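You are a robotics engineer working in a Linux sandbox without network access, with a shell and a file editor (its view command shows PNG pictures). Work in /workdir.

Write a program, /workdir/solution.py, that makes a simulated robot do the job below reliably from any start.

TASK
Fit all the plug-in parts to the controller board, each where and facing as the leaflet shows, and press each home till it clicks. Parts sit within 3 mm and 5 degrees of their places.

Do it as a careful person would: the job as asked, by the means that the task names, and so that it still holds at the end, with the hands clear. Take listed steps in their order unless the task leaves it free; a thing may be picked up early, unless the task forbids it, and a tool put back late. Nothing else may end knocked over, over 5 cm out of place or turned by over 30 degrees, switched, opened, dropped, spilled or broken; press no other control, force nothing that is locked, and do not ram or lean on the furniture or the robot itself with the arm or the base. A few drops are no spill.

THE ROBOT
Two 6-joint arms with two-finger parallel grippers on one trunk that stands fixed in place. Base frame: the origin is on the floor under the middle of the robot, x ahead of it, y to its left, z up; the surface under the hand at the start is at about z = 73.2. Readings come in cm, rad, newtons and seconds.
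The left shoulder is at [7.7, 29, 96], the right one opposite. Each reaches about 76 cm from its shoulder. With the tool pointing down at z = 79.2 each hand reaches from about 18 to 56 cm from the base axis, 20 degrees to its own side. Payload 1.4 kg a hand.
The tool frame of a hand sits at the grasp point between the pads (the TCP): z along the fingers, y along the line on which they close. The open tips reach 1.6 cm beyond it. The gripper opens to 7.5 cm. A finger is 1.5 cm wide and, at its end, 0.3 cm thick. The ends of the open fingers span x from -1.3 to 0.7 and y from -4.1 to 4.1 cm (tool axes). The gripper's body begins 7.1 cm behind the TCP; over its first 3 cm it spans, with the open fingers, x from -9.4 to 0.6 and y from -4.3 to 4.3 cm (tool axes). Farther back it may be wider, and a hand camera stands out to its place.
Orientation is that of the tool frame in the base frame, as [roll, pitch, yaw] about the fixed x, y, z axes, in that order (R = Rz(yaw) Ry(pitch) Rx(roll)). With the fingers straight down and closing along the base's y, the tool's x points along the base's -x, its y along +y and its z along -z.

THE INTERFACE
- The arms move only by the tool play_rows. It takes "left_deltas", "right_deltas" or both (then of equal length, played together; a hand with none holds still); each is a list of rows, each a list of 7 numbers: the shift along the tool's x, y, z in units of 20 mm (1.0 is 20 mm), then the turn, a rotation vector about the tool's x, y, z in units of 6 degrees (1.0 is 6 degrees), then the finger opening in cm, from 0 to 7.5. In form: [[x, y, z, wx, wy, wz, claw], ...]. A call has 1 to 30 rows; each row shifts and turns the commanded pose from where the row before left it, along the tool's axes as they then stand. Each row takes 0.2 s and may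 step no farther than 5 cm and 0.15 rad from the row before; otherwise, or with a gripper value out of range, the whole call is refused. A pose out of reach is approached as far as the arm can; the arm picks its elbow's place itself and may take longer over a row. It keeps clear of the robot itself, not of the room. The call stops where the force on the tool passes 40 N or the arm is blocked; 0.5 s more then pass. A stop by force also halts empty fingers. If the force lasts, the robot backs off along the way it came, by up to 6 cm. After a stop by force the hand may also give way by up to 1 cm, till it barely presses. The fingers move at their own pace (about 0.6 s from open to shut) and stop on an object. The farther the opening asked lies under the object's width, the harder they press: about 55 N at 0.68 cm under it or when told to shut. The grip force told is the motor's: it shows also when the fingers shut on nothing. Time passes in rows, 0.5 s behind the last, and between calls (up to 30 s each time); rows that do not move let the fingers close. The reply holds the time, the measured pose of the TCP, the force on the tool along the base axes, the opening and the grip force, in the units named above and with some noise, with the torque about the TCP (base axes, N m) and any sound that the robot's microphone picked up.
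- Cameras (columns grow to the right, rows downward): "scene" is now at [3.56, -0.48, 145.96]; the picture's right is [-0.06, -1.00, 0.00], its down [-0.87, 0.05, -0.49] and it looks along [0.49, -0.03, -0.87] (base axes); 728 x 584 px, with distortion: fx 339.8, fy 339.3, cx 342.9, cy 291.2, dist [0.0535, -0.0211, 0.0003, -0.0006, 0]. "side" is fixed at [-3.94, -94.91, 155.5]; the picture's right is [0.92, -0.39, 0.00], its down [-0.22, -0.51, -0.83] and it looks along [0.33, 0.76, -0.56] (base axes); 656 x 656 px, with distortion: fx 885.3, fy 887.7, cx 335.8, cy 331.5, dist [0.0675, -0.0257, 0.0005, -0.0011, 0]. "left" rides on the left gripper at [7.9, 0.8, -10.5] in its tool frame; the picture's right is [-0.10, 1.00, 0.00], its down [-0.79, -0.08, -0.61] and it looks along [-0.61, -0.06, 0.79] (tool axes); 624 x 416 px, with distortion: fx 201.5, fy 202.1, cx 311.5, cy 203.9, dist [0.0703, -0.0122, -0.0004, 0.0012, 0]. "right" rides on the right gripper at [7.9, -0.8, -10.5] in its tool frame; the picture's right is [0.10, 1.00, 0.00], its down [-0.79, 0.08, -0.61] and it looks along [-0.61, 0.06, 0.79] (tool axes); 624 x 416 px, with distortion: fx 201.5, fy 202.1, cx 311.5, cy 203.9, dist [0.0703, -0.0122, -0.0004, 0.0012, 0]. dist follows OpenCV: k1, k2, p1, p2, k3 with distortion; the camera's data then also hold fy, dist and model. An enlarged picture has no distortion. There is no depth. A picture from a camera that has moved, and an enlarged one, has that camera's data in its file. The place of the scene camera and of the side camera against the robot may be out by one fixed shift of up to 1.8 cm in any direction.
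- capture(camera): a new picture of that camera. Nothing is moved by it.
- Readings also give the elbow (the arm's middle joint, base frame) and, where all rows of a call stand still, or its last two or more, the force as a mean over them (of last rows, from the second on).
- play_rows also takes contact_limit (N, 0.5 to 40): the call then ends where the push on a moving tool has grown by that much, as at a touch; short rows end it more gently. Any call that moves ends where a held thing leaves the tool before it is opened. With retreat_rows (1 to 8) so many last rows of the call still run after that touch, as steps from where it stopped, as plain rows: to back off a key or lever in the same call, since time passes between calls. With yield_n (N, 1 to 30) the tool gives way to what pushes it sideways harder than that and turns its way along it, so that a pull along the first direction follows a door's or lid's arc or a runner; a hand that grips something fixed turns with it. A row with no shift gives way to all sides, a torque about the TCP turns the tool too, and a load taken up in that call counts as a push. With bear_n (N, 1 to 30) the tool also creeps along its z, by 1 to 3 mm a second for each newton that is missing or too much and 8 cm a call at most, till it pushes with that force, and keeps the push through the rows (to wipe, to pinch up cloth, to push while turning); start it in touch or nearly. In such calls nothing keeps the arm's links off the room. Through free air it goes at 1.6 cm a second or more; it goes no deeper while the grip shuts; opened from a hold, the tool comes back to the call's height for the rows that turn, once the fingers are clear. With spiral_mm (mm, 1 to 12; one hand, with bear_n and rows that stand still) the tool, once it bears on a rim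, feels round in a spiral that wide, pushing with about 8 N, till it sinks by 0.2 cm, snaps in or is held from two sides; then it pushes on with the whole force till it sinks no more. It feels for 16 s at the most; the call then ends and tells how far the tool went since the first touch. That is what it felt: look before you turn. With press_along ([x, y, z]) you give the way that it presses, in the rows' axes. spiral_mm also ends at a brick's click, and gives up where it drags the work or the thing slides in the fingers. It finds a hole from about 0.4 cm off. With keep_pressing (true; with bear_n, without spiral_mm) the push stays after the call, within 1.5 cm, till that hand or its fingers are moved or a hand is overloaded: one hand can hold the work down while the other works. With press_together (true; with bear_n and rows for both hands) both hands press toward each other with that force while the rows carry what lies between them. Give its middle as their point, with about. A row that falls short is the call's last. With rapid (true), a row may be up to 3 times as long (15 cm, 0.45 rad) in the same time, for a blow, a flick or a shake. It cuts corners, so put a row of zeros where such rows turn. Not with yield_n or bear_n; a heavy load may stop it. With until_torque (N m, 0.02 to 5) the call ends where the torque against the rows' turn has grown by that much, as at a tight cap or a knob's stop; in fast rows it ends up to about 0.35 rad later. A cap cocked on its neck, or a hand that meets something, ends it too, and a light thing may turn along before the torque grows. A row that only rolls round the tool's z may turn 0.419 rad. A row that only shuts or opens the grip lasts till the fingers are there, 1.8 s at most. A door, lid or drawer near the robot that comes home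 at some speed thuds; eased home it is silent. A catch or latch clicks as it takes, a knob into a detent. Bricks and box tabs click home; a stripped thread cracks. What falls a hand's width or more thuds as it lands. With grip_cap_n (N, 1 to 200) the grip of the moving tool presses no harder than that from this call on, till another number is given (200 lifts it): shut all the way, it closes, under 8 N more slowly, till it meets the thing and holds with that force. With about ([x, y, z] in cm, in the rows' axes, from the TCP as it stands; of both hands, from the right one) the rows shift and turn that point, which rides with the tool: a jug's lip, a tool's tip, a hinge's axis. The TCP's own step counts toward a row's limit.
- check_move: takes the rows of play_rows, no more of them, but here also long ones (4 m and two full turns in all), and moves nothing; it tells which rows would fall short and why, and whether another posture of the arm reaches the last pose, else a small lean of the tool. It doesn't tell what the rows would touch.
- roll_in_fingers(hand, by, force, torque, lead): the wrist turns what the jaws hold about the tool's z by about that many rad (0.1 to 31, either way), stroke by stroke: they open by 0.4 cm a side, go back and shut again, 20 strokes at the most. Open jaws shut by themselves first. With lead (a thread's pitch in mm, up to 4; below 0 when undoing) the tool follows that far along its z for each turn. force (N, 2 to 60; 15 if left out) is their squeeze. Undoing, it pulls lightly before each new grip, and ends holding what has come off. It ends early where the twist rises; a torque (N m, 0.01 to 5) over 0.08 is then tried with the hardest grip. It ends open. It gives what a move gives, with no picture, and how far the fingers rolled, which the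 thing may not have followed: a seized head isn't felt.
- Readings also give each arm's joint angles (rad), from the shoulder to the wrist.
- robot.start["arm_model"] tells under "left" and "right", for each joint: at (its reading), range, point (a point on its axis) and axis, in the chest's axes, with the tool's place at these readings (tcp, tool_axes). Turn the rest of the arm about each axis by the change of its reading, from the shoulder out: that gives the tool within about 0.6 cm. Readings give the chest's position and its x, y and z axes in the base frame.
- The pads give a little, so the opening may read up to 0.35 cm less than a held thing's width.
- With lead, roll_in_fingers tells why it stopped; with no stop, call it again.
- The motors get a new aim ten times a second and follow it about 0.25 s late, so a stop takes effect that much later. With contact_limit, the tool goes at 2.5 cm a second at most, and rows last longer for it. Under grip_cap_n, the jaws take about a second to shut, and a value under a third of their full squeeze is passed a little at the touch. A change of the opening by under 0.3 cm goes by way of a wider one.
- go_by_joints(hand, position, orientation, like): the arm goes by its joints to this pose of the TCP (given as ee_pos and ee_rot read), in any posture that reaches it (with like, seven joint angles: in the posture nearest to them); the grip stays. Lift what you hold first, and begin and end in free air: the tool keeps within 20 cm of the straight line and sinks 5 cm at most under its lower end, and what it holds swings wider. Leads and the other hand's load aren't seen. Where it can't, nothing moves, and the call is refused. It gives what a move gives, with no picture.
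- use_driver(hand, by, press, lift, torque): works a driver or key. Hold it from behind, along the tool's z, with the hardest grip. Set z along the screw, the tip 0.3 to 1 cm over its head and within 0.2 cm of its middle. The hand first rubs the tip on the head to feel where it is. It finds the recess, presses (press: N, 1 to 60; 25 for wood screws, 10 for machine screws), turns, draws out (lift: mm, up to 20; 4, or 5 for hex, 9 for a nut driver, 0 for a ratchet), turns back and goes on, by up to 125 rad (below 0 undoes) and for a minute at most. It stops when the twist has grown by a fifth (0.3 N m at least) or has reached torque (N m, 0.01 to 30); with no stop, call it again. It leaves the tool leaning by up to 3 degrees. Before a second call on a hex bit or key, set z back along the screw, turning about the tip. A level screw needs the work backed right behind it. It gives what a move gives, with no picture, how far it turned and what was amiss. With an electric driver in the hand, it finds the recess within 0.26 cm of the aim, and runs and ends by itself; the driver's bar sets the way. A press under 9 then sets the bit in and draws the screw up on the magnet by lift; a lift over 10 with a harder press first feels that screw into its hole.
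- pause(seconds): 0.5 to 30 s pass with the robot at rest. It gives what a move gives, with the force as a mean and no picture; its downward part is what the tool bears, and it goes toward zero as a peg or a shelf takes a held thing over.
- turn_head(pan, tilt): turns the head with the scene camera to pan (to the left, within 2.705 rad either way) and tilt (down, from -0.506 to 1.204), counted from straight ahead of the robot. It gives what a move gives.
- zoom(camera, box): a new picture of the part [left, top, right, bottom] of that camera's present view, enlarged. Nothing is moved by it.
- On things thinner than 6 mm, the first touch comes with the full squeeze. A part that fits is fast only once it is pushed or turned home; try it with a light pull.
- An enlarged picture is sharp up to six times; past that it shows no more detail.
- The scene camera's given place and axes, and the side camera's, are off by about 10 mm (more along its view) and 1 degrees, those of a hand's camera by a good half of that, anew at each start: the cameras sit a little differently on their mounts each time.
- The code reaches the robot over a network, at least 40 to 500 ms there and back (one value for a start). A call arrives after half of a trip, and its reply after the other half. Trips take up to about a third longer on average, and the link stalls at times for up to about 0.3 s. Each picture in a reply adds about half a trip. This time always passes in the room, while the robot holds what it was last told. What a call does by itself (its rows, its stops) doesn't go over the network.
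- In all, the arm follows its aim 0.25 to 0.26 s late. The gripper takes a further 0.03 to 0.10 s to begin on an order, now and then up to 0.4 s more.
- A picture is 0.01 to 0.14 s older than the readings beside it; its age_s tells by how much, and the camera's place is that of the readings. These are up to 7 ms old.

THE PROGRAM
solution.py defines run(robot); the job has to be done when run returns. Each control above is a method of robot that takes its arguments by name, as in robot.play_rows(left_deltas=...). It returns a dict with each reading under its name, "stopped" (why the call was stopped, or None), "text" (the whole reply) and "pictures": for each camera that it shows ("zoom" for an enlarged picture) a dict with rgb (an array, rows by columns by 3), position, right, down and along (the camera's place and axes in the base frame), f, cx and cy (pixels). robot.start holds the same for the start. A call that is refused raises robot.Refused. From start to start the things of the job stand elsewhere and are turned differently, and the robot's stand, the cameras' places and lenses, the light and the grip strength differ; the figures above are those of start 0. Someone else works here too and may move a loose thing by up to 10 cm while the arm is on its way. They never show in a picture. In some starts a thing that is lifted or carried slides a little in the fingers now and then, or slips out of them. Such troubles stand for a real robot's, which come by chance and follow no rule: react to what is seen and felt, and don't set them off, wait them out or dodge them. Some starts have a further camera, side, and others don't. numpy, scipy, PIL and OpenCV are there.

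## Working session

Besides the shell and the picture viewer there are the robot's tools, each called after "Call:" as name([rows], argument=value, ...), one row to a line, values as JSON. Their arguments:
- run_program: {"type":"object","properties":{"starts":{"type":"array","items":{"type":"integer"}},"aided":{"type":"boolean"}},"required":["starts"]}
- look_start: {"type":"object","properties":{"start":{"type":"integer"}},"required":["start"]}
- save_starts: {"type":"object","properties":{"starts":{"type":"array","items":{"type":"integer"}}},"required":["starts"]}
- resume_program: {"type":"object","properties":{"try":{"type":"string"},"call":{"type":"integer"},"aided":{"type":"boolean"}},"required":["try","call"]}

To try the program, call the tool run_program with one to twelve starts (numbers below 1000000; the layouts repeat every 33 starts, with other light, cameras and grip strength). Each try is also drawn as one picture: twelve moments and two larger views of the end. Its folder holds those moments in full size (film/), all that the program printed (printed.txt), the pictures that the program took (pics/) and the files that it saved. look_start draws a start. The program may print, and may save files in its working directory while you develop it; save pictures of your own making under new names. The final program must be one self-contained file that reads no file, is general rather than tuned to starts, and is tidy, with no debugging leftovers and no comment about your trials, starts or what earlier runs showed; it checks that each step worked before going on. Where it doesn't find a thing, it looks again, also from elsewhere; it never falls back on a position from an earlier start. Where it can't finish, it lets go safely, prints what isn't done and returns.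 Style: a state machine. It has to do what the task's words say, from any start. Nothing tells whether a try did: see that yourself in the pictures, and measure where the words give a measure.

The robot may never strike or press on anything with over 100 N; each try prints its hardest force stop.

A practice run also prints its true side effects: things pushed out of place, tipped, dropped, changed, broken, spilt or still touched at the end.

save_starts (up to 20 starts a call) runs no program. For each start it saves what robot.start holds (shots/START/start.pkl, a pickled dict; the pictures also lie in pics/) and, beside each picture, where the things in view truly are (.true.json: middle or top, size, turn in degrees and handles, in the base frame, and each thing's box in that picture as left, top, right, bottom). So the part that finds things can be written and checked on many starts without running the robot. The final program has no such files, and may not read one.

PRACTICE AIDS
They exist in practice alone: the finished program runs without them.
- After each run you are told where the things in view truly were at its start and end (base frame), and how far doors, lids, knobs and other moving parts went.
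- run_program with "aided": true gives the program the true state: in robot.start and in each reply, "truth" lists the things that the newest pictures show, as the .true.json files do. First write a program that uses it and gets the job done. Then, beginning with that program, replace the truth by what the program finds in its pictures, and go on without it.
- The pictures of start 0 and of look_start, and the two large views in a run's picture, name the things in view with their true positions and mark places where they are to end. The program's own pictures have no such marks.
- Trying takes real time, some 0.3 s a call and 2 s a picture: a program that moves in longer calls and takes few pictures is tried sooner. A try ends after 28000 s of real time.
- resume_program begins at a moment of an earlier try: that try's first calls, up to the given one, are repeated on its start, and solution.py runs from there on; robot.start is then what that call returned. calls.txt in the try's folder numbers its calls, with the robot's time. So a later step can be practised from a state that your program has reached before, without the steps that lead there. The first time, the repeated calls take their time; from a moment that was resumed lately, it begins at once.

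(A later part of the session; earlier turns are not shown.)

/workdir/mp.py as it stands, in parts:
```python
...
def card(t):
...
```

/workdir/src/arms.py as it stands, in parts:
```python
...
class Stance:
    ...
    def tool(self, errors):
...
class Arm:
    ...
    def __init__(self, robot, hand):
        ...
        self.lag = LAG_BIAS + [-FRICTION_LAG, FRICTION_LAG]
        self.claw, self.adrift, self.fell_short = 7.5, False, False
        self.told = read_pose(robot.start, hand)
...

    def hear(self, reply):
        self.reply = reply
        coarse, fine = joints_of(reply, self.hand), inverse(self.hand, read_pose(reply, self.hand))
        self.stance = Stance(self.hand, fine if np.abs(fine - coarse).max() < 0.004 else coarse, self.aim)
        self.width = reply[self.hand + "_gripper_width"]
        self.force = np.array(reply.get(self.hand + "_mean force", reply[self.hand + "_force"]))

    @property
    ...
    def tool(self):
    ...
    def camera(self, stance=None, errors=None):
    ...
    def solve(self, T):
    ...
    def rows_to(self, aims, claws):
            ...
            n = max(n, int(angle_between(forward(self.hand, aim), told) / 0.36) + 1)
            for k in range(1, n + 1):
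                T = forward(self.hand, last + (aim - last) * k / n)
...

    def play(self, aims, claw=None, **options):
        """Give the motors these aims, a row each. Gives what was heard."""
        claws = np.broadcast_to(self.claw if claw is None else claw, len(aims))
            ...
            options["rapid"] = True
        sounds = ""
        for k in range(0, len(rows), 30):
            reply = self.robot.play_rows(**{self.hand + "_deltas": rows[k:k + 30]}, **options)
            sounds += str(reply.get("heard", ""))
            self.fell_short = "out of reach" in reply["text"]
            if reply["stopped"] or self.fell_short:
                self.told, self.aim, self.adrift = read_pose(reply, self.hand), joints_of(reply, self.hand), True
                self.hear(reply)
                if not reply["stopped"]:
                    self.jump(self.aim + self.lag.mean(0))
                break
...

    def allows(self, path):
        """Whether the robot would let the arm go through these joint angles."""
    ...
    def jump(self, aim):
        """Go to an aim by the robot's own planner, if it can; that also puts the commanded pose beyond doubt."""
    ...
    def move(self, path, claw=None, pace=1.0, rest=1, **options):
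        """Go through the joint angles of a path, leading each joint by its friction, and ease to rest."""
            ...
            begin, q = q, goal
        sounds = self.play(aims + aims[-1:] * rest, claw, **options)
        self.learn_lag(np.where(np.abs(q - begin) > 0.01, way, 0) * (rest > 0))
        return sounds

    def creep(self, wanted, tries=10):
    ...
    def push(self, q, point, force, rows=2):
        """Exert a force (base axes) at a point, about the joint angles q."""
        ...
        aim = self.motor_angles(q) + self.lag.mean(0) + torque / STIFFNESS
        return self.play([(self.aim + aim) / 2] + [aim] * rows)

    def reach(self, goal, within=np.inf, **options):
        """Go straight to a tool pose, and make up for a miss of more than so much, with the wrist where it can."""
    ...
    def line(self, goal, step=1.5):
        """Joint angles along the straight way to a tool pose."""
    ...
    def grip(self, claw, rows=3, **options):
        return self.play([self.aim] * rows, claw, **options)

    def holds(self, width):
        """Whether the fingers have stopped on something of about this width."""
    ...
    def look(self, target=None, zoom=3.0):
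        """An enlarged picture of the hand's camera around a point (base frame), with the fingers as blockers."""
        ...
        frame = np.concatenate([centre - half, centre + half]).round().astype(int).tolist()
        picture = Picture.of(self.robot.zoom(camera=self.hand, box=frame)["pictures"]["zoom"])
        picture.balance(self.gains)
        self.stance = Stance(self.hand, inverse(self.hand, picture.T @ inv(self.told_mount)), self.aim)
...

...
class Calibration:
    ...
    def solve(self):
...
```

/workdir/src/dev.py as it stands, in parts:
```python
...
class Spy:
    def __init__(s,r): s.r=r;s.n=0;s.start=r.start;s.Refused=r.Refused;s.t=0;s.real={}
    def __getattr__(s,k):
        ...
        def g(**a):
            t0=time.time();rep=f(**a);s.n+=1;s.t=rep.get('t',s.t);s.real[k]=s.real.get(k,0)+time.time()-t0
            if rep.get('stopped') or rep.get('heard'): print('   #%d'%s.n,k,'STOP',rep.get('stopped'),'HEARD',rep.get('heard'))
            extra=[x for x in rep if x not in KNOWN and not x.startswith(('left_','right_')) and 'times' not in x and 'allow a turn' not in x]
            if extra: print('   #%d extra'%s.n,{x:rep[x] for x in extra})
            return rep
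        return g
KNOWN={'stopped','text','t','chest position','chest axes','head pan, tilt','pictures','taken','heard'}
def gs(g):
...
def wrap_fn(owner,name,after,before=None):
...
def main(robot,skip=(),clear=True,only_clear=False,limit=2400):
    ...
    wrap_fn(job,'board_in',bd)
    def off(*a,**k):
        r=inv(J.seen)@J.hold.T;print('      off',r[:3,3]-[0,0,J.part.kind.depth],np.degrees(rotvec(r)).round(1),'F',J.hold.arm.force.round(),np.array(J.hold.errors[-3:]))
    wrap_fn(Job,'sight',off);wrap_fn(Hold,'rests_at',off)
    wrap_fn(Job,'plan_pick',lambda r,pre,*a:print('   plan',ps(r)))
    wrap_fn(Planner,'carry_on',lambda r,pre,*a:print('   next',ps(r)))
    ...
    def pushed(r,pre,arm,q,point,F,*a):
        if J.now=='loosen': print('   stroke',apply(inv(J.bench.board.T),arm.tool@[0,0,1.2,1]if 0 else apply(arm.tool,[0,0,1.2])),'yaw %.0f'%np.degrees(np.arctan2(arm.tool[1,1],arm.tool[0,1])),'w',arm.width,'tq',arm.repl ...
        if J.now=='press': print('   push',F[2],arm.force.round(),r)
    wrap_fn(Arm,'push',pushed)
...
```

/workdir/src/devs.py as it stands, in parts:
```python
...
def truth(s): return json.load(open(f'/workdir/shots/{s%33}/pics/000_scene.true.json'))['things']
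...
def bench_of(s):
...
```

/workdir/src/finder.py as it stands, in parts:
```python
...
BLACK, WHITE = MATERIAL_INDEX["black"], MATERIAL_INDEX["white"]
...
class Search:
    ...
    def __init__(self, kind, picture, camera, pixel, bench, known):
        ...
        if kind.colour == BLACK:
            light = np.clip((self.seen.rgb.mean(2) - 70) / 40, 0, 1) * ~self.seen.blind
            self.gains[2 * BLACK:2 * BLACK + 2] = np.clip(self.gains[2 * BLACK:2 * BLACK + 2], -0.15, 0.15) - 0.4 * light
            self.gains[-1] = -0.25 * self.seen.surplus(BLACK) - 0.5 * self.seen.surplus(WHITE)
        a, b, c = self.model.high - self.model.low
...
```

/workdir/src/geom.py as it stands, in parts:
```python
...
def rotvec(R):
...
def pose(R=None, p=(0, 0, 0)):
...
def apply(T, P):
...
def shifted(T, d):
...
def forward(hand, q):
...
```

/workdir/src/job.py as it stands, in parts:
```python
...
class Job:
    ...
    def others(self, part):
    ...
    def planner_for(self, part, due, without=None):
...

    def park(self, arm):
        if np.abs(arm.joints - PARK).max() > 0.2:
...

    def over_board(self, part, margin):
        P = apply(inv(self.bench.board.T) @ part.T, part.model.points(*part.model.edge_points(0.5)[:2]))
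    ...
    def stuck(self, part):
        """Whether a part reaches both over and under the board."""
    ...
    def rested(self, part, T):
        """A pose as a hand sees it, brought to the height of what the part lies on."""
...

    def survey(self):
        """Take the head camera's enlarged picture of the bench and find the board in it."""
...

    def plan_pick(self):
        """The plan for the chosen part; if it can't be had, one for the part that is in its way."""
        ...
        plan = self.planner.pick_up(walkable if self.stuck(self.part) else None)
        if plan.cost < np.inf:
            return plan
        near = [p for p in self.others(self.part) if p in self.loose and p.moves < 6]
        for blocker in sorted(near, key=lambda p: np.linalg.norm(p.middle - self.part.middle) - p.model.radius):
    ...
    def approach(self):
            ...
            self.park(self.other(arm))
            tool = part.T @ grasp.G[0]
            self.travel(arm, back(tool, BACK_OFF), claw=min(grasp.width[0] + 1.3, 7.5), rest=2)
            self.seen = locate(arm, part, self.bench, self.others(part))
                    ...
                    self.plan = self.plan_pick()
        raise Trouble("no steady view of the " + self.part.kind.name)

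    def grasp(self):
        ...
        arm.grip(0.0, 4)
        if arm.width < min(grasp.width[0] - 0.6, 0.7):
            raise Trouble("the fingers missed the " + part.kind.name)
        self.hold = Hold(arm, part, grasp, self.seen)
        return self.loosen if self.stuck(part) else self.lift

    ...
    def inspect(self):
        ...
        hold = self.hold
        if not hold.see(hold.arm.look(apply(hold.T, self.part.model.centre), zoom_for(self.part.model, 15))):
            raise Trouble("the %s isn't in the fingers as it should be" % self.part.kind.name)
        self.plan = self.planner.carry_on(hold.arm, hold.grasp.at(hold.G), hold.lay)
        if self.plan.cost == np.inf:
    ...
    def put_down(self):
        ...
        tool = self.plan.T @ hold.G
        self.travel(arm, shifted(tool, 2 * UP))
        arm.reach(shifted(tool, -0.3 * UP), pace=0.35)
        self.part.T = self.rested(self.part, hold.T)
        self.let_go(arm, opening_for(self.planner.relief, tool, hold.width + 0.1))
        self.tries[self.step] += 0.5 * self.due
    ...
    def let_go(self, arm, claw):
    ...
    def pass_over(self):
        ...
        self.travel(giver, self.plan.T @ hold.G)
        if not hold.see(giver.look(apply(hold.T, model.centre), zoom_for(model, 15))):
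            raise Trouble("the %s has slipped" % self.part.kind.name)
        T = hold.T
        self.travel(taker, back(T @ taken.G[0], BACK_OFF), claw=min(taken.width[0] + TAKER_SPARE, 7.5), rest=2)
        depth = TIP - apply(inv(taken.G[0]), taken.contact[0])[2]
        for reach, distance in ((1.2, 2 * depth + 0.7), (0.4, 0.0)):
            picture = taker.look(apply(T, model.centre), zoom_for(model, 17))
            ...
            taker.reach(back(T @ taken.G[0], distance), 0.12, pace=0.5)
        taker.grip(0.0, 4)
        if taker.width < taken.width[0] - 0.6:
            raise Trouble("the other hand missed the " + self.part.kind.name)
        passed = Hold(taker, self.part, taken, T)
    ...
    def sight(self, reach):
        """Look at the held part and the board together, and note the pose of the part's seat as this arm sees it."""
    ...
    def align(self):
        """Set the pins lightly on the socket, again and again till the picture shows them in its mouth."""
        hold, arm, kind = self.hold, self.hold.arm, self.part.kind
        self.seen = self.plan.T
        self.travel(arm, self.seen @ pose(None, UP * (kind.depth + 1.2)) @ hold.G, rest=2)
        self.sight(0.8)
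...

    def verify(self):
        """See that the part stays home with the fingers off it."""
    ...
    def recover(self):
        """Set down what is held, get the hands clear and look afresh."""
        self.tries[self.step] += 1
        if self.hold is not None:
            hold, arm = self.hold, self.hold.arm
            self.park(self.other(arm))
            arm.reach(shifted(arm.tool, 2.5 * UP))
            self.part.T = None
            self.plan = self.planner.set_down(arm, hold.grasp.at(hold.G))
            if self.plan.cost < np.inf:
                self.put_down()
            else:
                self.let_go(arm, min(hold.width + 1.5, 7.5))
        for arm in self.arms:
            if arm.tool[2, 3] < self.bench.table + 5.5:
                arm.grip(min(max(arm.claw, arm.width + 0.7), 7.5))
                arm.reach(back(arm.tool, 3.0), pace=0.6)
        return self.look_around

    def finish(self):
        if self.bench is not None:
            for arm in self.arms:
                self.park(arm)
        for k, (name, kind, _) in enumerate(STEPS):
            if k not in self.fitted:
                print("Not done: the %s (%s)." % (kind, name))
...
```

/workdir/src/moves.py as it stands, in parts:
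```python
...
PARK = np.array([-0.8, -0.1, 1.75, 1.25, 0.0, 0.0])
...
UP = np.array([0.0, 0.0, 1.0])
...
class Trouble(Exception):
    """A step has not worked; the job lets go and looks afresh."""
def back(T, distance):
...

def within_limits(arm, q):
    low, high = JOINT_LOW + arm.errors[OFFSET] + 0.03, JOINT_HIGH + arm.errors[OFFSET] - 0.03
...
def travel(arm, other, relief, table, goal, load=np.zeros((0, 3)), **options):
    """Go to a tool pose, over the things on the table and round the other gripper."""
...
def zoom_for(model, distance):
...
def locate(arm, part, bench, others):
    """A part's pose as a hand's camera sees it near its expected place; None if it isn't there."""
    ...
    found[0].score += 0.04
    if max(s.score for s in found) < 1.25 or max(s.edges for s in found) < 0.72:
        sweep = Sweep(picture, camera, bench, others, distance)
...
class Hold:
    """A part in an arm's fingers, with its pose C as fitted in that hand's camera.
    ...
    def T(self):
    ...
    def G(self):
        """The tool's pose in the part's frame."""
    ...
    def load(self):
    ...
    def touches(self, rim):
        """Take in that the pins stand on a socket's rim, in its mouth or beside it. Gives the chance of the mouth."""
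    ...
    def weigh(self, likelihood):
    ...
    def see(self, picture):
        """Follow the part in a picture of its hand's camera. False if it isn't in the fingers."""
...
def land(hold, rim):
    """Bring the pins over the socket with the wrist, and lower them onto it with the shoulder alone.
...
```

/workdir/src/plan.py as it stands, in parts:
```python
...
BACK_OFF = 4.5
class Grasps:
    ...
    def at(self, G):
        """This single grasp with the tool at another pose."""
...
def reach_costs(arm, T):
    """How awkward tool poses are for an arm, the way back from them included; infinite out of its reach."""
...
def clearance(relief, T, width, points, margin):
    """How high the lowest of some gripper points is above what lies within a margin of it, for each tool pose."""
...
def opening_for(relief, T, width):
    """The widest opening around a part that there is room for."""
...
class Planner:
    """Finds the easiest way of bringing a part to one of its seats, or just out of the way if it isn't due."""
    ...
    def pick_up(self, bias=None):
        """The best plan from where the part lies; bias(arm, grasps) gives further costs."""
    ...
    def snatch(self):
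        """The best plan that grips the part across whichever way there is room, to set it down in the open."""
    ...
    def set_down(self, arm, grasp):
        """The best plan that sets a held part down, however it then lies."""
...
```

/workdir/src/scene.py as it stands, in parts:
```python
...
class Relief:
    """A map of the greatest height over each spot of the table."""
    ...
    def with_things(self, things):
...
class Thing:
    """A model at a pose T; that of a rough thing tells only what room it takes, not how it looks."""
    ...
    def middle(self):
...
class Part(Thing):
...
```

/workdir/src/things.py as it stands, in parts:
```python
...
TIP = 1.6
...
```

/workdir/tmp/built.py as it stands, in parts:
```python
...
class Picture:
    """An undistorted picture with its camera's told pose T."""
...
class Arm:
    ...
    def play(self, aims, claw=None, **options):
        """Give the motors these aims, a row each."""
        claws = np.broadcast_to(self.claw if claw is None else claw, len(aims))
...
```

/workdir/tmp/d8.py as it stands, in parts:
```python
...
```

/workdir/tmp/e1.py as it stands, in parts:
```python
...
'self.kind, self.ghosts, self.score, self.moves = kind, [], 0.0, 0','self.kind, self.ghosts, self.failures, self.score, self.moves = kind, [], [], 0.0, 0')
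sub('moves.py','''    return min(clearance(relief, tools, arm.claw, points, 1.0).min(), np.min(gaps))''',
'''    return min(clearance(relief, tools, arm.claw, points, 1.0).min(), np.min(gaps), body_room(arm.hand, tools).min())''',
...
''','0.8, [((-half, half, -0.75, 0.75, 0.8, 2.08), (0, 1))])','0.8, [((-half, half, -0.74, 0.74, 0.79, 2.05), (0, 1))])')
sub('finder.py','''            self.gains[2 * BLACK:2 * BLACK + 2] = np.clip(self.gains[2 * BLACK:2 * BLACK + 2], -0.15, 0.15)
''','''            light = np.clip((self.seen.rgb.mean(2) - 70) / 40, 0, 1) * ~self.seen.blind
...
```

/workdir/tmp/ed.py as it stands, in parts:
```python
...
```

View /workdir/tmp/m.jpg

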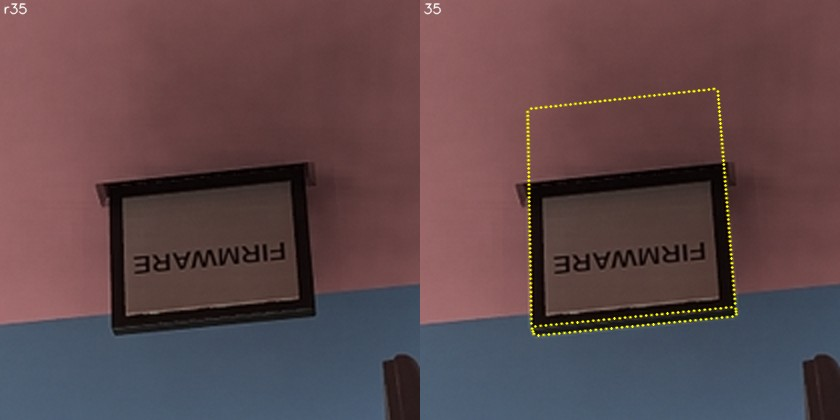

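```bash
cd /workdir/tmp && cat > e2.py <<'E'
from ed import *
between('finder.py','''            light = np.clip((self.seen''','''            self.gains[-1] = -0.25''','''            level, visible = self.seen.rgb.mean(2), ~self.seen.blind
            for upper, dark in enumerate((45, 85)):
                light = np.clip(level / dark - 1, 0, 0.5) * visible
                self.gains[2 * BLACK + upper] = np.clip(self.gains[2 * BLACK + upper], -0.15, 0.15) - light
                self.gains[2 * WHITE + upper] = np.maximum(self.gains[2 * WHITE + upper], 1.5 * light - 0.5 * visible)
''')
sub('moves.py','''    if max(s.score for s in found) < 1.25 or''','''    if max(s.score for s in found) < 1.25 - 0.3 * part.kind.drab or''')
E
python e2.py && cd .. && python loc.py 025 35 && python tmp/d8.py; cat tmp/d4.py
```

```text
   a 0.18 e 0.93 s 1.11 [-1. -3.  0.] [ 0.42 -0.   -0.17]
   a -0.57 e 1.00 s 0.43 [  -7.    1. -179.] [ 0.25  0.03 -0.08]
35 card 1.15 [-0.01 -0.05  0.    0.42 -0.   -0.17]
0 0.27 0.91 [-0.164 -0.055  0.192] 1.00 yaw -91
1 0.29 0.89 [-0.145 -0.064  0.191] 1.00 yaw -91
2 0.21 0.87 [-0.141 -0.075  0.195] 1.00 yaw -91
3 0.17 0.90 [-0.134 -0.053  0.188] 1.00 yaw -91
4 0.24 0.87 [-0.139 -0.065  0.188] 1.00 yaw -91
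5 0.24 0.88 [-0.136 -0.063  0.194] 1.00 yaw -91
6 0.29 0.87 [-0.131 -0.061  0.194] 1.00 yaw -91
7 0.18 0.88 [-0.126 -0.032  0.196] 1.00 yaw -91
8 0.36 0.87 [-0.141 -0.054  0.193] 1.00 yaw -91
9 0.42 0.92 [-0.161 -0.016  0.185] 1.00 yaw -91
10 0.23 0.88 [-0.119 -0.08   0.192] 1.00 yaw -91
11 0.11 0.88 [-0.148 -0.086  0.192] 1.00 yaw -91
13 0.35 0.88 [-0.134 -0.046  0.193] 1.00 yaw -91
17 -0.15 0.49 [-0.73  -0.701  0.971] 0.24 yaw 22
27 -0.23 0.35 [-1.281 -0.515  0.727] 0.39 yaw 101
import sys,time;sys.path.insert(0,'/workdir/src')
from devs import *
from finder import *
NAMES={'blue driver':'stepper driver','purple driver':'stepper driver','processor':'processor module','relay':'relay','card':'memory card','bridge':'fan bridge'}
def tname(k): return NAMES.get(k,'terminal plug' if 'plug' in k else 'flat fuse')
if __name__=='__main__':
  cv2.setNumThreads(1)
  ims=[];labels=[]
  for s in map(int,sys.argv[2:]):
    t0=time.time();p,cam,b=bench_of(s);tr=truth(s)
    parts=[Part(KINDS[k]) for _,k,_ in STEPS];sw=Sweep(p,cam,b,[],85);t1=time.time();miss=sw.find(parts);out=[]
    pickle.dump([q.T for q in parts],open(f'/workdir/tmp/found{s}.pkl','wb'))
    for th in parts:
        k=th.kind;name=k.name
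        if th.T is None: print('  none',name);continue
        t=min([t for t in tr if t['name']==tname(name)],key=lambda t:np.linalg.norm(th.middle-t['centre']))
        tilt=np.degrees(np.arccos(np.clip(th.T[2,2],-1,1)));yaw=np.degrees(np.arctan2(th.T[1,0],th.T[0,0]))
        d=th.middle-t['centre'];dy=wrap(np.radians(yaw-t['yaw'])*(2 if k.reversible else 1))*57.3/(2 if k.reversible else 1)
        bad=np.linalg.norm(d)>.9 or abs(tilt-t['tilt'])>12 or (abs(dy)>10 and abs(th.T[2,0])<.8)
        if bad: print('  %d %-13s %.2f'%(s,name,th.score),d.round(1),'tilt %.0f/%d dyaw %.0f'%(tilt,t['tilt'],dy))
        out.append('%.1f'%th.score)
        if bad or th.score<1.1: ims.append(overlay([(k.model,inv(cam)@th.T)],p,size=150,pad=14));labels.append('%d%s %s'%(s,'!'*int(bad),name))
    print(s,'%.1f %.1f s'%(t1-t0,time.time()-t1),*out,flush=True)
  if ims: montage(ims,8,out=sys.argv[1],labels=labels)
```

```bash
cd /workdir/tmp && cat > e2.py <<'E'
from ed import *
between('finder.py','''            level, visible = self''','''            self.gains[-1] = -0.25''','''            level, visible = self.seen.rgb.mean(2), ~self.seen.blind
            for upper, dark in enumerate((45, 85)):
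                light = np.clip(level / dark - 1, 0, 0.5) * visible
                self.gains[2 * BLACK + upper] = np.clip(self.gains[2 * BLACK + upper], -0.15, 0.15) - cv2.erode(light, np.ones((5, 5)))
                self.gains[2 * WHITE + upper] = np.maximum(self.gains[2 * WHITE + upper], 1.5 * light - 0.5 * visible)
''')
E
python e2.py && cd .. && python loc.py 025 35 && python tmp/d8.py | tail -4; python tmp/d4.py tmp/m.jpg 27 17 9 11
```

```text
   a 0.18 e 0.93 s 1.11 [-1. -3.  0.] [ 0.42 -0.   -0.17]
   a -0.25 e 1.00 s 0.75 [  -7.    1. -179.] [ 0.25  0.03 -0.08]
35 card 1.15 [-0.01 -0.05  0.    0.42 -0.   -0.17]
11 0.19 0.88 [-0.148 -0.086  0.192] 1.00 yaw -91
13 0.40 0.88 [-0.134 -0.047  0.194] 1.00 yaw -91
17 0.23 0.92 [-0.148 -0.053  0.188] 1.00 yaw -91
27 0.15 0.88 [-0.151 -0.07   0.193] 1.00 yaw -91
27 0.9 10.9 s 1.3 1.1 1.4 1.2 1.5 1.5 1.3 1.7 1.4 1.5 1.6 1.8 1.3
17 0.9 7.3 s 1.2 1.2 1.2 1.2 1.2 1.6 1.3 1.6 1.5 1.5 1.8 1.9 1.1
9 0.9 11.7 s 1.2 1.3 1.0 1.2 1.3 1.8 1.5 1.5 1.6 1.5 1.8 1.8 1.2
  11 green fuse    1.14 [-0.2  0.3  0.1] tilt 0/180 dyaw -3
11 0.7 6.0 s 1.2 1.1 1.2 1.1 1.2 1.5 1.3 1.5 1.4 1.5 1.6 1.1 1.5
```

```bash
cd /workdir/tmp && cat > e3.py <<'E'
from ed import *
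sub('arms.py','''        """Give the motors these aims, a row each. Gives what was heard."""''','''        """Give the motors these aims, a row each."""''',
'''        sounds = ""
        for k in range''','''        for k in range''','''            sounds += str(reply.get("heard", ""))
            self.fell_short = "out of reach" in reply["text"]
            if reply["stopped"] or self.fell_short:
''','''            if reply["stopped"] or "out of reach" in reply["text"]:
''','''            self.hear(reply)
        return sounds
''','''            self.hear(reply)
''','self.claw, self.adrift, self.fell_short = 7.5, False, False','self.claw, self.adrift, self.sounds = 7.5, False, ""',
'''        self.reply = reply
''','''        self.reply = reply
        self.sounds += str(reply.get("heard", ""))
''','''        sounds = self.play(aims + aims[-1:] * rest, claw, **options)
''','''        self.play(aims + aims[-1:] * rest, claw, **options)
''',''' * (rest > 0))
        return sounds
''',''' * (rest > 0))
''','return self.play([(self.aim + aim) / 2]','self.play([(self.aim + aim) / 2]','return self.play([self.aim] * rows','self.play([self.aim] * rows',
'''        picture = Picture.of(self.robot.zoom(camera=self.hand, box=frame)["pictures"]["zoom"])
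''','''        reply = self.robot.zoom(camera=self.hand, box=frame)
        self.sounds += str(reply.get("heard", ""))
        picture = Picture.of(reply["pictures"]["zoom"])
''','''        self.force = np.array(reply.get(self.hand + "_mean force", reply[self.hand + "_force"]))
''','')
between('job.py','''    def park(self''','''    def over_board''','''    def parked(self, arm):
        return np.abs(arm.joints - PARK).max() < 0.2

    def park(self, arm):
        if not self.parked(arm):
            self.travel(arm, forward(arm.hand, PARK), rest=0)
        if arm.adrift:
            arm.jump(PARK)

''')
between('job.py','''    def plan_pick(self''','''        if plan.cost < np.inf:
            return plan
        near''','''    def plan_pick(self, ready=None):
        """The plan for the chosen part, liking the arm that is ready; if there is none, one for the part in its way."""
        def bias(arm, grasps):
            tools, costs = self.part.T @ grasps.G, 0.0
            if self.stuck(self.part):
                off_centre = np.linalg.norm(apply(self.part.T, grasps.contact)[:, :2] - self.part.middle[:2], axis=1)
                costs = 8 * (1 + tools[:, 2, 2]) + 2 * off_centre + 2 * grasps.cost + 3 * (np.abs(arm.solve(tools)[:, 5]) > 1.6)
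            return costs + 1.5 * (ready is not None) * ((arm is not ready) | ~alike(tools, back(arm.tool, -BACK_OFF)))

        self.planner = self.planner_for(self.part, self.due)
        plan = self.planner.pick_up(bias)
''')
between('job.py','''            tool = part.T @ grasp.G[0]
            self.travel(arm, back''','''        raise Trouble("no steady''','''            self.travel(arm, back(part.T @ grasp.G[0], BACK_OFF), claw=min(grasp.width[0] + 1.3, 7.5), rest=2)
            self.seen = locate(arm, part, self.bench, self.others(part))
            if self.seen is None:
                part.ghosts.append(part.middle)
                part.T = self.plan = None
                raise Trouble("the %s isn't where it was" % part.kind.name)
            part.T, part.ghosts = self.rested(part, self.seen), []
            self.plan = self.plan_pick(arm)
            if self.part is part and self.plan.arm is arm and alike(part.T @ self.plan.grasp.G, back(arm.tool, -BACK_OFF))[0]:
                return self.grasp
''')
sub('job.py','''        if arm.width < min(grasp.width[0] - 0.6, 0.7):
''','''        if not (arm.holds(grasp.width[0]) or self.plan.action == "drop" and arm.width > 0.05):
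''','''        if not hold.see(hold.arm.look(apply(hold.T, self.part.model.centre), zoom_for(self.part.model, 15))):
            raise Trouble("the %s isn't in the fingers as it should be" % self.part.kind.name)
''','''        self.check_hold()
''','''    def survey(self):''','''    def check_hold(self):
        hold, model = self.hold, self.part.model
        if not hold.see(hold.arm.look(apply(hold.T, model.centre), zoom_for(model, 15))):
            raise Trouble("the %s isn't in the fingers as it should be" % self.part.kind.name)

    def survey(self):''','''        if not hold.see(giver.look(apply(hold.T, model.centre), zoom_for(model, 15))):
            raise Trouble("the %s has slipped" % self.part.kind.name)
''','''        self.check_hold()
''','''        depth = TIP - apply(inv(taken.G[0]), taken.contact[0])[2]
''','''        if not taker.allows(taker.line(back(T @ taken.G[0], -0.6))):
            raise Trouble("the hands can't meet there")
        depth = TIP - apply(inv(taken.G[0]), taken.contact[0])[2]
''','''        taker.grip(0.0, 4)
        if taker.width < taken.width[0] - 0.6:
''','''        if np.linalg.norm(apply(taker.tool, (0, 0, TIP)) - apply(T @ taken.G[0], (0, 0, TIP))) > 0.45:
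            raise Trouble("the other hand doesn't get to the " + self.part.kind.name)
        taker.grip(0.0, 4)
        if not taker.holds(taken.width[0]):
''','''        self.travel(arm, shifted(tool, 2 * UP))
''','''        self.travel(arm, shifted(tool, 2 * UP))
        if arm.width < 0.25 * hold.width:
            raise Trouble("the %s has slipped" % self.part.kind.name)
''','''        self.hold = Hold(arm, part, grasp, self.seen)
''','''        self.hold = Hold(arm, part, grasp, self.seen)
''')
between('job.py','''        self.travel(arm, self.seen @ pose(None, UP * (kind.depth + 1.2))''','''    def verify''','''        self.travel(arm, self.seen @ pose(None, UP * (kind.depth + 1.8)) @ hold.G, rest=2)
        self.sight(0.8)
        return self.set_on

    def set_on(self):
        """Set the pins lightly on the socket, again and again till the picture shows them in its mouth."""
        hold, arm, kind = self.hold, self.hold.arm, self.part.kind
        for attempt in range(10):
            rim, arm.sounds = self.seen @ pose(None, UP * kind.depth), ""
            arm.reach(shifted(rim, 0.5 * UP) @ hold.G, 0.35, pace=0.5)
            self.q = land(hold, rim)
            arm.push(self.q, hold.T[:3, 3], -7 * UP)
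            self.sight(0.4)
            if hold.touches(self.seen @ pose(None, UP * kind.depth)) > 0.55 or "snap" in arm.sounds:
                return self.press
            arm.reach(shifted(arm.tool, 1.0 * UP), pace=0.6, rest=0)
        raise Trouble("the %s doesn't find its socket" % kind.name)

    def press(self):
        """Press harder and harder till it clicks; the hardest only on a part that goes in."""
        hold, arm = self.hold, self.hold.arm
        start = arm.tool[2, 3]
        for force in (14, 19, 24, 29, 34, 38):
            if "snap" in arm.sounds or arm.reply["stopped"] or force > 30 and arm.tool[2, 3] > start - 0.3 and not self.tries[self.step]:
                break
            arm.push(self.q, hold.T[:3, 3], -force * UP)
        arm.push(arm.joints, hold.T[:3, 3], -1 * UP, 1)
        if "snap" in arm.sounds:
            self.let_go(arm, opening_for(self.planner.relief, self.plan.T @ hold.G, hold.width + 0.1))
            return self.verify
        hold.weigh(1 - 0.9 * hold.centred)
        self.tries[self.step] += 1
        if self.tries[self.step] >= self.TRIES:
            raise Trouble("the %s doesn't click" % self.part.kind.name)
        arm.reach(shifted(arm.tool, 1.5 * UP), pace=0.6)
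        self.sight(0.4)
        return self.set_on

''')
sub('job.py','''        """Set the pins lightly on the socket, again and again till the picture shows them in its mouth."""
        hold, arm, kind = self.hold, self.hold.arm, self.part.kind
        self.seen''','''        hold, arm, kind = self.hold, self.hold.arm, self.part.kind
        self.seen''')
between('job.py','''        self.tries[self.step] += 1
        if self.hold is not None:''','''    def finish''','''        self.tries[self.step] += 1
        if self.plan is not None and self.plan.arm is not None:
            self.part.failures.append((self.plan.arm.hand, self.plan.grasp.family[0]))
        if self.hold is not None and self.hold.arm.width < 0.05:
            self.hold = self.part.T = None
        for arm in self.arms:
            if not self.parked(arm) and (self.hold is None or self.hold.arm is not arm):
                arm.grip(min(max(arm.claw, arm.width + 0.7), 7.5))
                arm.reach(back(arm.tool, 3.5), pace=0.6)
                self.park(arm)
        if self.hold is not None:
            hold, arm = self.hold, self.hold.arm
            arm.reach(shifted(arm.tool, 2.5 * UP))
            self.plan = self.planner.set_down(arm, hold.grasp.at(hold.G))
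            if self.plan.cost < np.inf:
                self.put_down()
            else:
                self.let_go(arm, min(hold.width + 1.5, 7.5))
            self.part.T = None
        self.plan = None
        return self.look_around

''')
sub('moves.py','''def within_limits''','''def alike(tools, tool):
    """Which of some tool poses a hand reaches from another one by a small move."""
    return ((tools[:, :3, :3] * tool[:3, :3]).sum((1, 2)) > 2.6) & (np.linalg.norm(tools[:, :3, 3] - tool[:3, 3], axis=1) < 4.5)


def within_limits''')
sub('dev.py',"""    def off(*a,**k):
        r=inv(J.seen)@J.hold.T;print('      off',r[:3,3]-[0,0,J.part.kind.depth],np.degrees(rotvec(r)).round(1),'F',J.hold.arm.force.round(),np.array(J.hold.errors[-3:]))
    wrap_fn(Job,'sight',off);wrap_fn(Hold,'rests_at',off)
""","""    def force(arm): return np.array(arm.reply.get(arm.hand+'_mean force',arm.reply[arm.hand+'_force'])).round()
    def true_off(mid):
        if not spy.truth: return ''
        t=min(spy.truth,key=lambda t:np.linalg.norm(np.array(t['centre'])-mid));return np.array(t['centre']),t
    def off(p,*a,**k):
        h=J.hold;r=inv(J.seen)@h.T;raw=inv(J.seen)@h.arm.camera()@h.C;tr='';m=J.part.model.centre
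        if spy.truth:
            c,t=true_off(apply(h.T,m));d=apply(inv(J.plan.T),c)-apply(raw,m);way=inv(J.seen)[:3,:3]@h.arm.camera()[:3,:3]@h.sight_line
            tr='true-raw %s e~%.2f'%(d,d[2]/way[2])
        print('      off' if p is None else '      TOUCH %.2f'%p,r[:3,3]-[0,0,J.part.kind.depth],np.degrees(rotvec(r)).round(1),'F',force(h.arm),'e %.2f'%h.error,tr)
    wrap_fn(Job,'sight',lambda r,pre,J,reach:(reach>.5) and off(None));wrap_fn(Hold,'touches',off)
""","print('   push',F[2],arm.force.round(),r)","print('   push',F[2],force(arm),'z %.2f'%arm.tool[2,3],arm.sounds)",
"s.t=0;s.real={}","s.t=0;s.real={};s.truth=None","s.t=rep.get('t',s.t);","s.t=rep.get('t',s.t);s.truth=rep.get('truth') or s.truth;",
"KNOWN={'stopped',","KNOWN={'truth','stopped',",
"            if extra: print('   #%d extra'%s.n,{x:rep[x] for x in extra})","            if k=='check_move': print('   #%d check'%s.n,rep['text'][:120])\n            elif extra: print('   #%d extra'%s.n,{x:rep[x] for x in extra})")
E
python e3.py && cd .. && python -c "
import sys;sys.path.insert(0,'src');import dev" && grep -n "Refused" -r src | head; python tmp/p1.py 9 27
```

```text
src/dev.py:7:    def __init__(s,r): s.r=r;s.n=0;s.start=r.start;s.Refused=r.Refused;s.t=0;s.real={};s.truth=None
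src/arms.py:144:        except self.robot.Refused:
[1833, 1833, 652, 1806, 1270, 1794, 1792, 1788, 1400, 1400, 997] 160 190 1.4434101581573486
9 X  0.7s 6.1 l y-75- tip[0.5, 0.0, 0.5] c0.36 pass > y+15+ tip[-0.0, 0.0, 1.7] c0.37 [39.  0.] z0.4 | 1.3 r fit
9 Y  0.1s 3.9 r y+30- tip[-0.2, 0.0, 1.5] c0.28 fit
9 Z  0.7s 5.2 l y-120+ tip[0.3, 0.0, 0.9] c0.41 pass > x+15- tip[0.1, -0.0, 1.5] c0.22 [36.  1.] z0.6 | 0.7 r fit
9 E  0.1s 0.9 r x+15- tip[0.1, -0.0, 1.4] c0.20 fit
9 CPU  0.2s 4.9 r y+30- tip[0.1, 0.0, 1.4] c0.50 fit
9 HEAT  0.3s 4.6 r y-30+ tip[0.1, 0.0, 2.3] c0.17 put [36.  5.] z1.0
9 HEAT  0.1s 0.8 r x+15- tip[0.0, -0.0, 2.2] c0.16 fit
9 CARD  0.1s NONE
9 POWER  0.1s 1.4 r x+15- tip[0.0, -0.0, 1.5] c0.34 fit
9 BED  0.1s 1.2 r x+0- tip[0.0, -0.1, 1.3] c0.26 fit
9 FAN  0.1s 1.0 r x+0- tip[0.0, -0.1, 1.3] c0.26 fit
9 10 A  0.1s 9.8 r x-90+ tip[0.0, -0.2, 1.6] c0.69 put [35.  6.] z0.0
9 10 A  0.4s 6.4 l x-105+ tip[0.0, -0.0, 1.3] c0.87 pass > y-15+ tip[-0.0, 0.0, 1.3] c0.34 [36.  1.] z0.6 | 0.9 r fit
9 30 A  0.4s 6.0 l x+75+ tip[0.0, 0.0, 1.0] c0.98 pass > y+0- tip[0.1, 0.0, 1.4] c0.39 [37.  0.] z0.8 | 0.9 r fit
9 posts  0.3s NONE
27 X  0.1s 1.0 l x+15- tip[0.1, -0.0, 1.4] c0.20 fit
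27 Y  0.4s 4.6 l x+0+ tip[0.1, 0.1, 1.6] c0.27 put [30.  5.] z1.0
27 Y  0.1s 1.2 l x+15- tip[0.1, -0.0, 1.4] c0.20 fit
27 Z  0.1s 3.8 l x+30- tip[0.1, 0.1, 1.5] c0.24 fit
27 E  0.1s 3.9 l x+30- tip[0.1, 0.1, 1.5] c0.24 fit
27 CPU  0.0s 1.1 l y-15+ tip[0.1, 0.0, 1.2] c0.37 fit
27 HEAT  0.1s 0.9 r x+15- tip[0.0, -0.0, 2.2] c0.16 fit
27 CARD  0.1s 4.1 l y-30+ tip[0.1, 0.0, 2.1] c0.16 fit
27 POWER  0.3s 4.8 r x-30+ tip[0.0, -0.1, 1.1] c0.21 put [30.  5.] z1.0
27 POWER  0.1s 0.9 l x+0- tip[0.0, -0.1, 1.3] c0.26 fit
27 BED  0.1s 4.2 r x+30- tip[0.0, 0.1, 1.6] c0.43 fit
27 FAN  0.1s 1.1 r x+0- tip[0.0, -0.1, 1.3] c0.26 fit
27 10 A  0.4s 7.0 r x+60+ tip[0.0, -0.1, 0.9] c1.30 pass > y+15- tip[0.0, 0.0, 1.3] c0.34 [37. -0.] z0.7 | 1.0 l fit
27 30 A  0.5s 6.3 r x+75+ tip[0.0, 0.0, 1.0] c0.98 pass > y+15- tip[0.0, 0.0, 1.6] c0.57 [37. -0.] z0.7 | 1.3 l fit
27 posts  0.1s 5.1 r y-30- tip[1.8, 0.0, 3.5] c0.23 fitgrep: src/__pycache__/dev.cpython-313.pyc: binary file matches
```

```bash
cd /workdir && cat > tmp/p2.py <<'E'
import sys;sys.path.insert(0,'/workdir/tmp')
from p1 import *
np.set_printoptions(precision=2,suppress=True)
s=int(sys.argv[1]);p,cam,b=bench_of(s);parts=[Part(KINDS[k]) for _,k,_ in STEPS]
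for q,T in zip(parts,pickle.load(open(f'/workdir/tmp/found{s}.pkl','rb'))): q.T=T
for i in map(int,sys.argv[2:]):
    for j in range(i): parts[j].T=b.board.T@pose(None,STEPS[j][2])
    q=parts[i];S=b.board.T@pose(None,STEPS[i][2]);pl=Planner(arms,b,q,[o for o in parts if o is not q],[S]+[S@pose(rz(np.pi))]*q.kind.reversible,True)
    print(q.kind.name,q.middle,q.T[:3,:3].round(2).tolist())
    for a in arms:
        c=pl.costs(a,pl.grasps,q.T);r=reach_costs(a,q.T@pl.grasps.G)
        print(a.hand,'pick',c.min(),np.isfinite(c).sum(),'reach',np.isfinite(r).sum(),[gs(pl.grasps[[k]]) for k in np.argsort(c)[:1]],'fit',pl.fitting[a].min(),[gs(pl.grasps[[k]]) for k in np.argsort(pl.fitting[a])[:1]],np.unique(pl.grasps.family[np.isfinite(c)]),np.unique(pl.grasps.family[np.isfinite(pl.fitting[a])]))
E
python tmp/p2.py 9 6 12
```

```text
card [59.64 17.98 75.18] [[-0.01, 1.0, 0.01], [-1.0, -0.01, 0.0], [0.0, -0.01, 1.0]]
left pick 1.398880290174922 22 reach 38 ['x+30- tip[0.0, 0.3, 2.1] c0.98'] fit inf ['x+0- tip[0.0, -0.3, 2.2] c1.22'] [2 4 6] []
right pick inf 0 reach 0 ['x+0- tip[0.0, -0.3, 2.2] c1.22'] fit 0.7384107293413725 ['y+15- tip[0.0, 0.0, 2.0] c0.16'] [] [ 0  2  4  6 48 49 50 51 52 53 54 55 94 95]
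bridge [ 59.52 -36.3   75.34] [[0.01, -1.0, 0.03], [1.0, 0.01, 0.01], [-0.01, 0.03, 1.0]]
left pick inf 0 reach 0 ['y+0- tip[-5.2, 0.0, 2.6] c1.40'] fit inf ['y+0- tip[-5.2, 0.0, 2.6] c1.40'] [] []
right pick inf 0 reach 0 ['y+0- tip[-5.2, 0.0, 2.6] c1.40'] fit 1.694101701784557 ['y-15- tip[1.8, 0.0, 3.3] c0.22'] [] [48 49 50 51 52 53 54 55 90 91 92 93 94 95]
```

```bash
cd /workdir && cat > tmp/p3.py <<'E'
"""planner on truth poses (upright parts only)"""
import sys;sys.path.insert(0,'/workdir/tmp')
from p1 import *
import copy
np.set_printoptions(precision=1,suppress=True)
p,cam,b0=bench_of(27)
def layout(s):
    tr=truth(s);card=[t for t in tr if t['name']=='memory card'][0]['centre']
    d=np.array([card[0]-7.3,card[1]-29.0,75.26])-b0.board.T[:3,3]
    b=copy.copy(b0);mv=lambda t:Thing(t.model,shifted(t.T,d),t.rough)
    b.board=mv(b0.board);b.foams=[mv(t) for t in b0.foams];b.others=[mv(t) for t in b0.others];b.things=[b.board]+b.foams+b.others
    b.relief=Relief(np.full(Relief.SHAPE,b.table,np.float32)).with_things(b.things)
    parts=[Part(KINDS[k]) for _,k,_ in STEPS];tt=[t for t in tr if t['name']!='controller board leaflet']
    for q,t in zip(parts,tt):
        q.tilt=t['tilt'];R=rz(np.radians(t['yaw']))@rx(np.radians(t['tilt']));q.T=pose(R,np.array(t['centre'])-R@q.model.centre)
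    return b,parts
if __name__=='__main__':
  for s in (map(int,sys.argv[1:]) if sys.argv[1:] else range(33)):
    b,parts=layout(s);out=[]
    def seats(i):
        S=b.board.T@pose(None,STEPS[i][2]);return [S]+[S@pose(rz(np.pi))]*parts[i].kind.reversible
    for q in parts:
        c=apply(inv(b.board.T)@q.T,q.model.corners)
        if ((np.abs(c[:,0])<9.3)&(np.abs(c[:,1])<6.4)).any(): q.T=None
    for i,q in enumerate(parts):
        if q.T is not None:
            pl=Planner(arms,b,q,[o for o in parts if o is not q and o.T is not None],seats(i),True);P=pl.pick_up()
            if P.cost>9:
                S=pl.snatch() if P.cost==np.inf else None
                out.append('%s(t%d %s y%.0f) %.0f%s'%(STEPS[i][0],q.tilt,q.middle[:2].round(),np.degrees(np.arctan2(q.T[1,0],q.T[0,0])),P.cost,'' if S is None else ' snatch %.0f'%S.cost))
        q.T=seats(i)[0]
    print(s,b.board.T[:2,3].round(),*out,flush=True)
E
time python tmp/p3.py
```

```text
0 [48. -1.]
1 [48. -6.] HEAT(t90 [62. 14.] y158) inf snatch 9
2 [38.  4.] Z(t0 [63. 24.] y-39) inf snatch inf 10 A(t87 [ 21. -10.] y72) 15 posts(t49 [40. -9.] y-1) inf snatch 12
3 [48. -6.]
4 [48. -1.] CPU(t0 [64. 33.] y89) inf snatch 13
5 [38. -1.] 30 A(t87 [ 20. -19.] y-28) inf snatch inf
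6 [42. -6.]
7 [42.  4.]
8 [42. -1.] POWER(t0 [ 64. -25.] y3) inf snatch inf
9 [ 52. -11.] CARD(t2 [60. 18.] y-90) inf snatch 4 10 A(t87 [ 40. -28.] y72) 10 posts(t0 [ 59. -36.] y-90) inf snatch inf
10 [38. -6.] 10 A(t87 [ 52. -11.] y-92) inf snatch 8 30 A(t87 [ 29. -27.] y-125) 10
11 [48. -1.]
12 [42. -6.]
13 [42. -1.] Y(t0 [62. 22.] y-37) inf snatch inf
14 [32. -1.]
15 [ 42. -11.] 30 A(t87 [ 54. -23.] y89) 11
16 [42. -6.] 30 A(t87 [ 30. -26.] y54) 10
17 [ 42. -11.] 10 A(t90 [ 35. -48.] y4) 12 30 A(t87 [ 26. -42.] y-171) 9 posts(t59 [ 31. -23.] y-20) inf snatch 12
18 [ 38. -16.] Y(t0 [58.  3.] y86) inf snatch inf 10 A(t69 [ 29. -16.] y36) 16
19 [48.  4.] 10 A(t87 [52. -8.] y70) 13
20 [42.  4.] 10 A(t87 [ 65. -17.] y-87) inf snatch inf
21 [ 48. -11.] 10 A(t87 [ 58. -19.] y167) 10 30 A(t87 [ 34. -19.] y105) 10
22 [ 38. -11.] 10 A(t87 [ 27. -45.] y111) 9 30 A(t87 [ 26. -37.] y141) 9
23 [38. -1.]
24 [42. -1.] POWER(t0 [ 64. -25.] y95) inf snatch inf 30 A(t86 [51. -9.] y-6) 12
25 [42.  4.] POWER(t0 [ 63. -17.] y118) inf snatch inf 10 A(t87 [54. -4.] y64) inf snatch 7 30 A(t87 [ 53. -26.] y1) inf snatch 5
26 [38. -6.] CPU(t0 [20. 31.] y-124) 11 POWER(t90 [ 39. -21.] y87) inf snatch 7
27 [48. -1.]
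28 [42.  4.] E(t0 [68. 26.] y-115) inf snatch inf
29 [38. -1.] POWER(t90 [ 32. -36.] y104) inf snatch 7
30 [48. -1.] 30 A(t87 [ 30. -26.] y106) 10
31 [48. -1.]
32 [42. -1.]
real	1m22.005s
user	1m21.729s
sys	0m0.452s
```

```bash
cd /workdir && cat > tmp/p4.py <<'E'
import sys;sys.path.insert(0,'/workdir/tmp')
from p3 import *
for a in sys.argv[1:]:
    s,i=map(int,a.split(':'));b,parts=layout(s)
    for j in range(i): parts[j].T=b.board.T@pose(None,STEPS[j][2])
    q=parts[i];S=b.board.T@pose(None,STEPS[i][2]);pl=Planner(arms,b,q,[o for o in parts if o is not q],[S]+[S@pose(rz(np.pi))]*q.kind.reversible,True)
    print(a,q.kind.name,q.middle,'rel',apply(inv(b.board.T),q.middle),'near',[(o.kind.name,round(np.linalg.norm(o.middle-q.middle),1)) for o in parts if o is not q and np.linalg.norm(o.middle-q.middle)<6])
    for arm in arms:
        tools=q.T@pl.grasps.G;k=(tools[:,2,2]<-.55)&(np.abs(tools[:,2,1])<.66);r=k&np.isfinite(reach_costs(arm,tools));cl=r&(clearance(pl.relief,tools,pl.grasps.width,BODY_POINTS,.8)>.4)
        c=pl.costs(arm,pl.grasps,q.T)
        if r.any(): print('  ',arm.hand,k.sum(),'reach',r.sum(),'body',cl.sum(),'ok',np.isfinite(c).sum(),'%.1f'%c.min(),'fit %.1f'%pl.fitting[arm].min())
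print([(t.T[:3,3]-b.board.T[:3,3],t.model.high) for t in b.others])
E
python tmp/p4.py 2:2 8:7 13:1 18:1 20:10 24:7 25:7 28:3 4:4 5:11
```

```text
2:2 blue driver [62.7 23.5 74.3] rel [-19.5  25.2  -1. ] near []
   left 639 reach 155 body 0 ok 0 inf fit 0.5
8:7 green plug [ 64.1 -25.   74.2] rel [24.  21.6 -1.1] near []
   right 521 reach 36 body 0 ok 0 inf fit 0.6
13:1 blue driver [62.3 21.9 74.3] rel [-22.9  19.8  -1. ] near [('blue driver', np.float64(4.1))]
   left 639 reach 146 body 0 ok 0 inf fit 0.5
18:1 blue driver [58.5  2.6 74.3] rel [-18.6  21.   -1. ] near []
   left 639 reach 44 body 0 ok 0 inf fit 3.1
   right 639 reach 23 body 0 ok 0 inf fit 0.4
20:10 red fuse [ 64.8 -17.4  73.4] rel [21.4 22.3 -1.9] near []
   right 71 reach 2 body 0 ok 0 inf fit 0.8
24:7 green plug [ 64.  -24.7  74.2] rel [23.7 21.5 -1.1] near []
   right 521 reach 36 body 0 ok 0 inf fit 0.6
25:7 green plug [ 63.4 -17.2  74.2] rel [21.2 20.9 -1.1] near []
   right 521 reach 36 body 0 ok 0 inf fit 0.7
28:3 purple driver [68.4 25.9 74.3] rel [-21.9  25.9  -1. ] near []
   left 639 reach 21 body 0 ok 0 inf fit 0.6
4:4 processor [64.4 33.2 74.1] rel [-34.2  16.9  -1.2] near []
5:11 green fuse [ 19.5 -19.4  73.4] rel [ 18.4 -18.   -1.9] near []
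[(array([  3. , -49.8,  -2.1]), array([6.2, 4.5, 3. ])), (array([-0.3, 45.2, -2.1]), array([3.2, 2.2, 3. ])), (array([18.8, 63.9, -2.1]), array([ 5.8,  1.1, 29. ])), (array([17.2, -0.6, -2.1]), array([19.5,  1.1, 29. ])), (array([ 15.8, -58.3,  -2.1]), array([ 9.4,  1.1, 29. ]))]
```

```bash
cd /workdir && python - <<'E'
import sys;sys.path.insert(0,'src')
from devs import *
for s in (2,8,13,18,20,25,27,28):
    tr=truth(s);card=[t for t in tr if t['name']=='memory card'][0]['centre'];B=np.array([card[0]-7.3,card[1]-29.0,0])
    print(s,[((np.array(t['centre'])-B).round(1).tolist(),t['size'],t['yaw'],t['tilt']) for t in tr if 'leaflet' in t['name']])
ims=[]
for s in (18,28,20,2):
    im=cv2.imread(f'shots/{s}/pics/000_scene.png')[60:400,130:600];ims.append(cv2.resize(im,None,fx=1.5,fy=1.5,interpolation=cv2.INTER_CUBIC))
cv2.imwrite('tmp/m.jpg',np.vstack([np.hstack(ims[:2]),np.hstack(ims[2:])]))
E
```

```text
2 [([27.8, -8.7, 86.5], [42.0, 19.3, 26.5], -88.0, 0)]
8 [([27.9, 1.8, 86.5], [42.0, 19.3, 26.5], -96.0, 0)]
13 [([29.2, -6.0, 86.5], [42.0, 19.3, 26.5], -79.0, 0)]
18 [([27.7, -9.6, 86.5], [42.0, 19.3, 26.5], -98.0, 0)]
20 [([25.6, 4.3, 86.5], [42.0, 19.3, 26.5], -91.0, 0)]
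25 [([25.1, 12.0, 86.5], [42.0, 19.3, 26.5], -91.0, 0)]
27 []
28 [([29.0, -3.4, 86.5], [42.0, 19.3, 26.5], -95.0, 0)]
```

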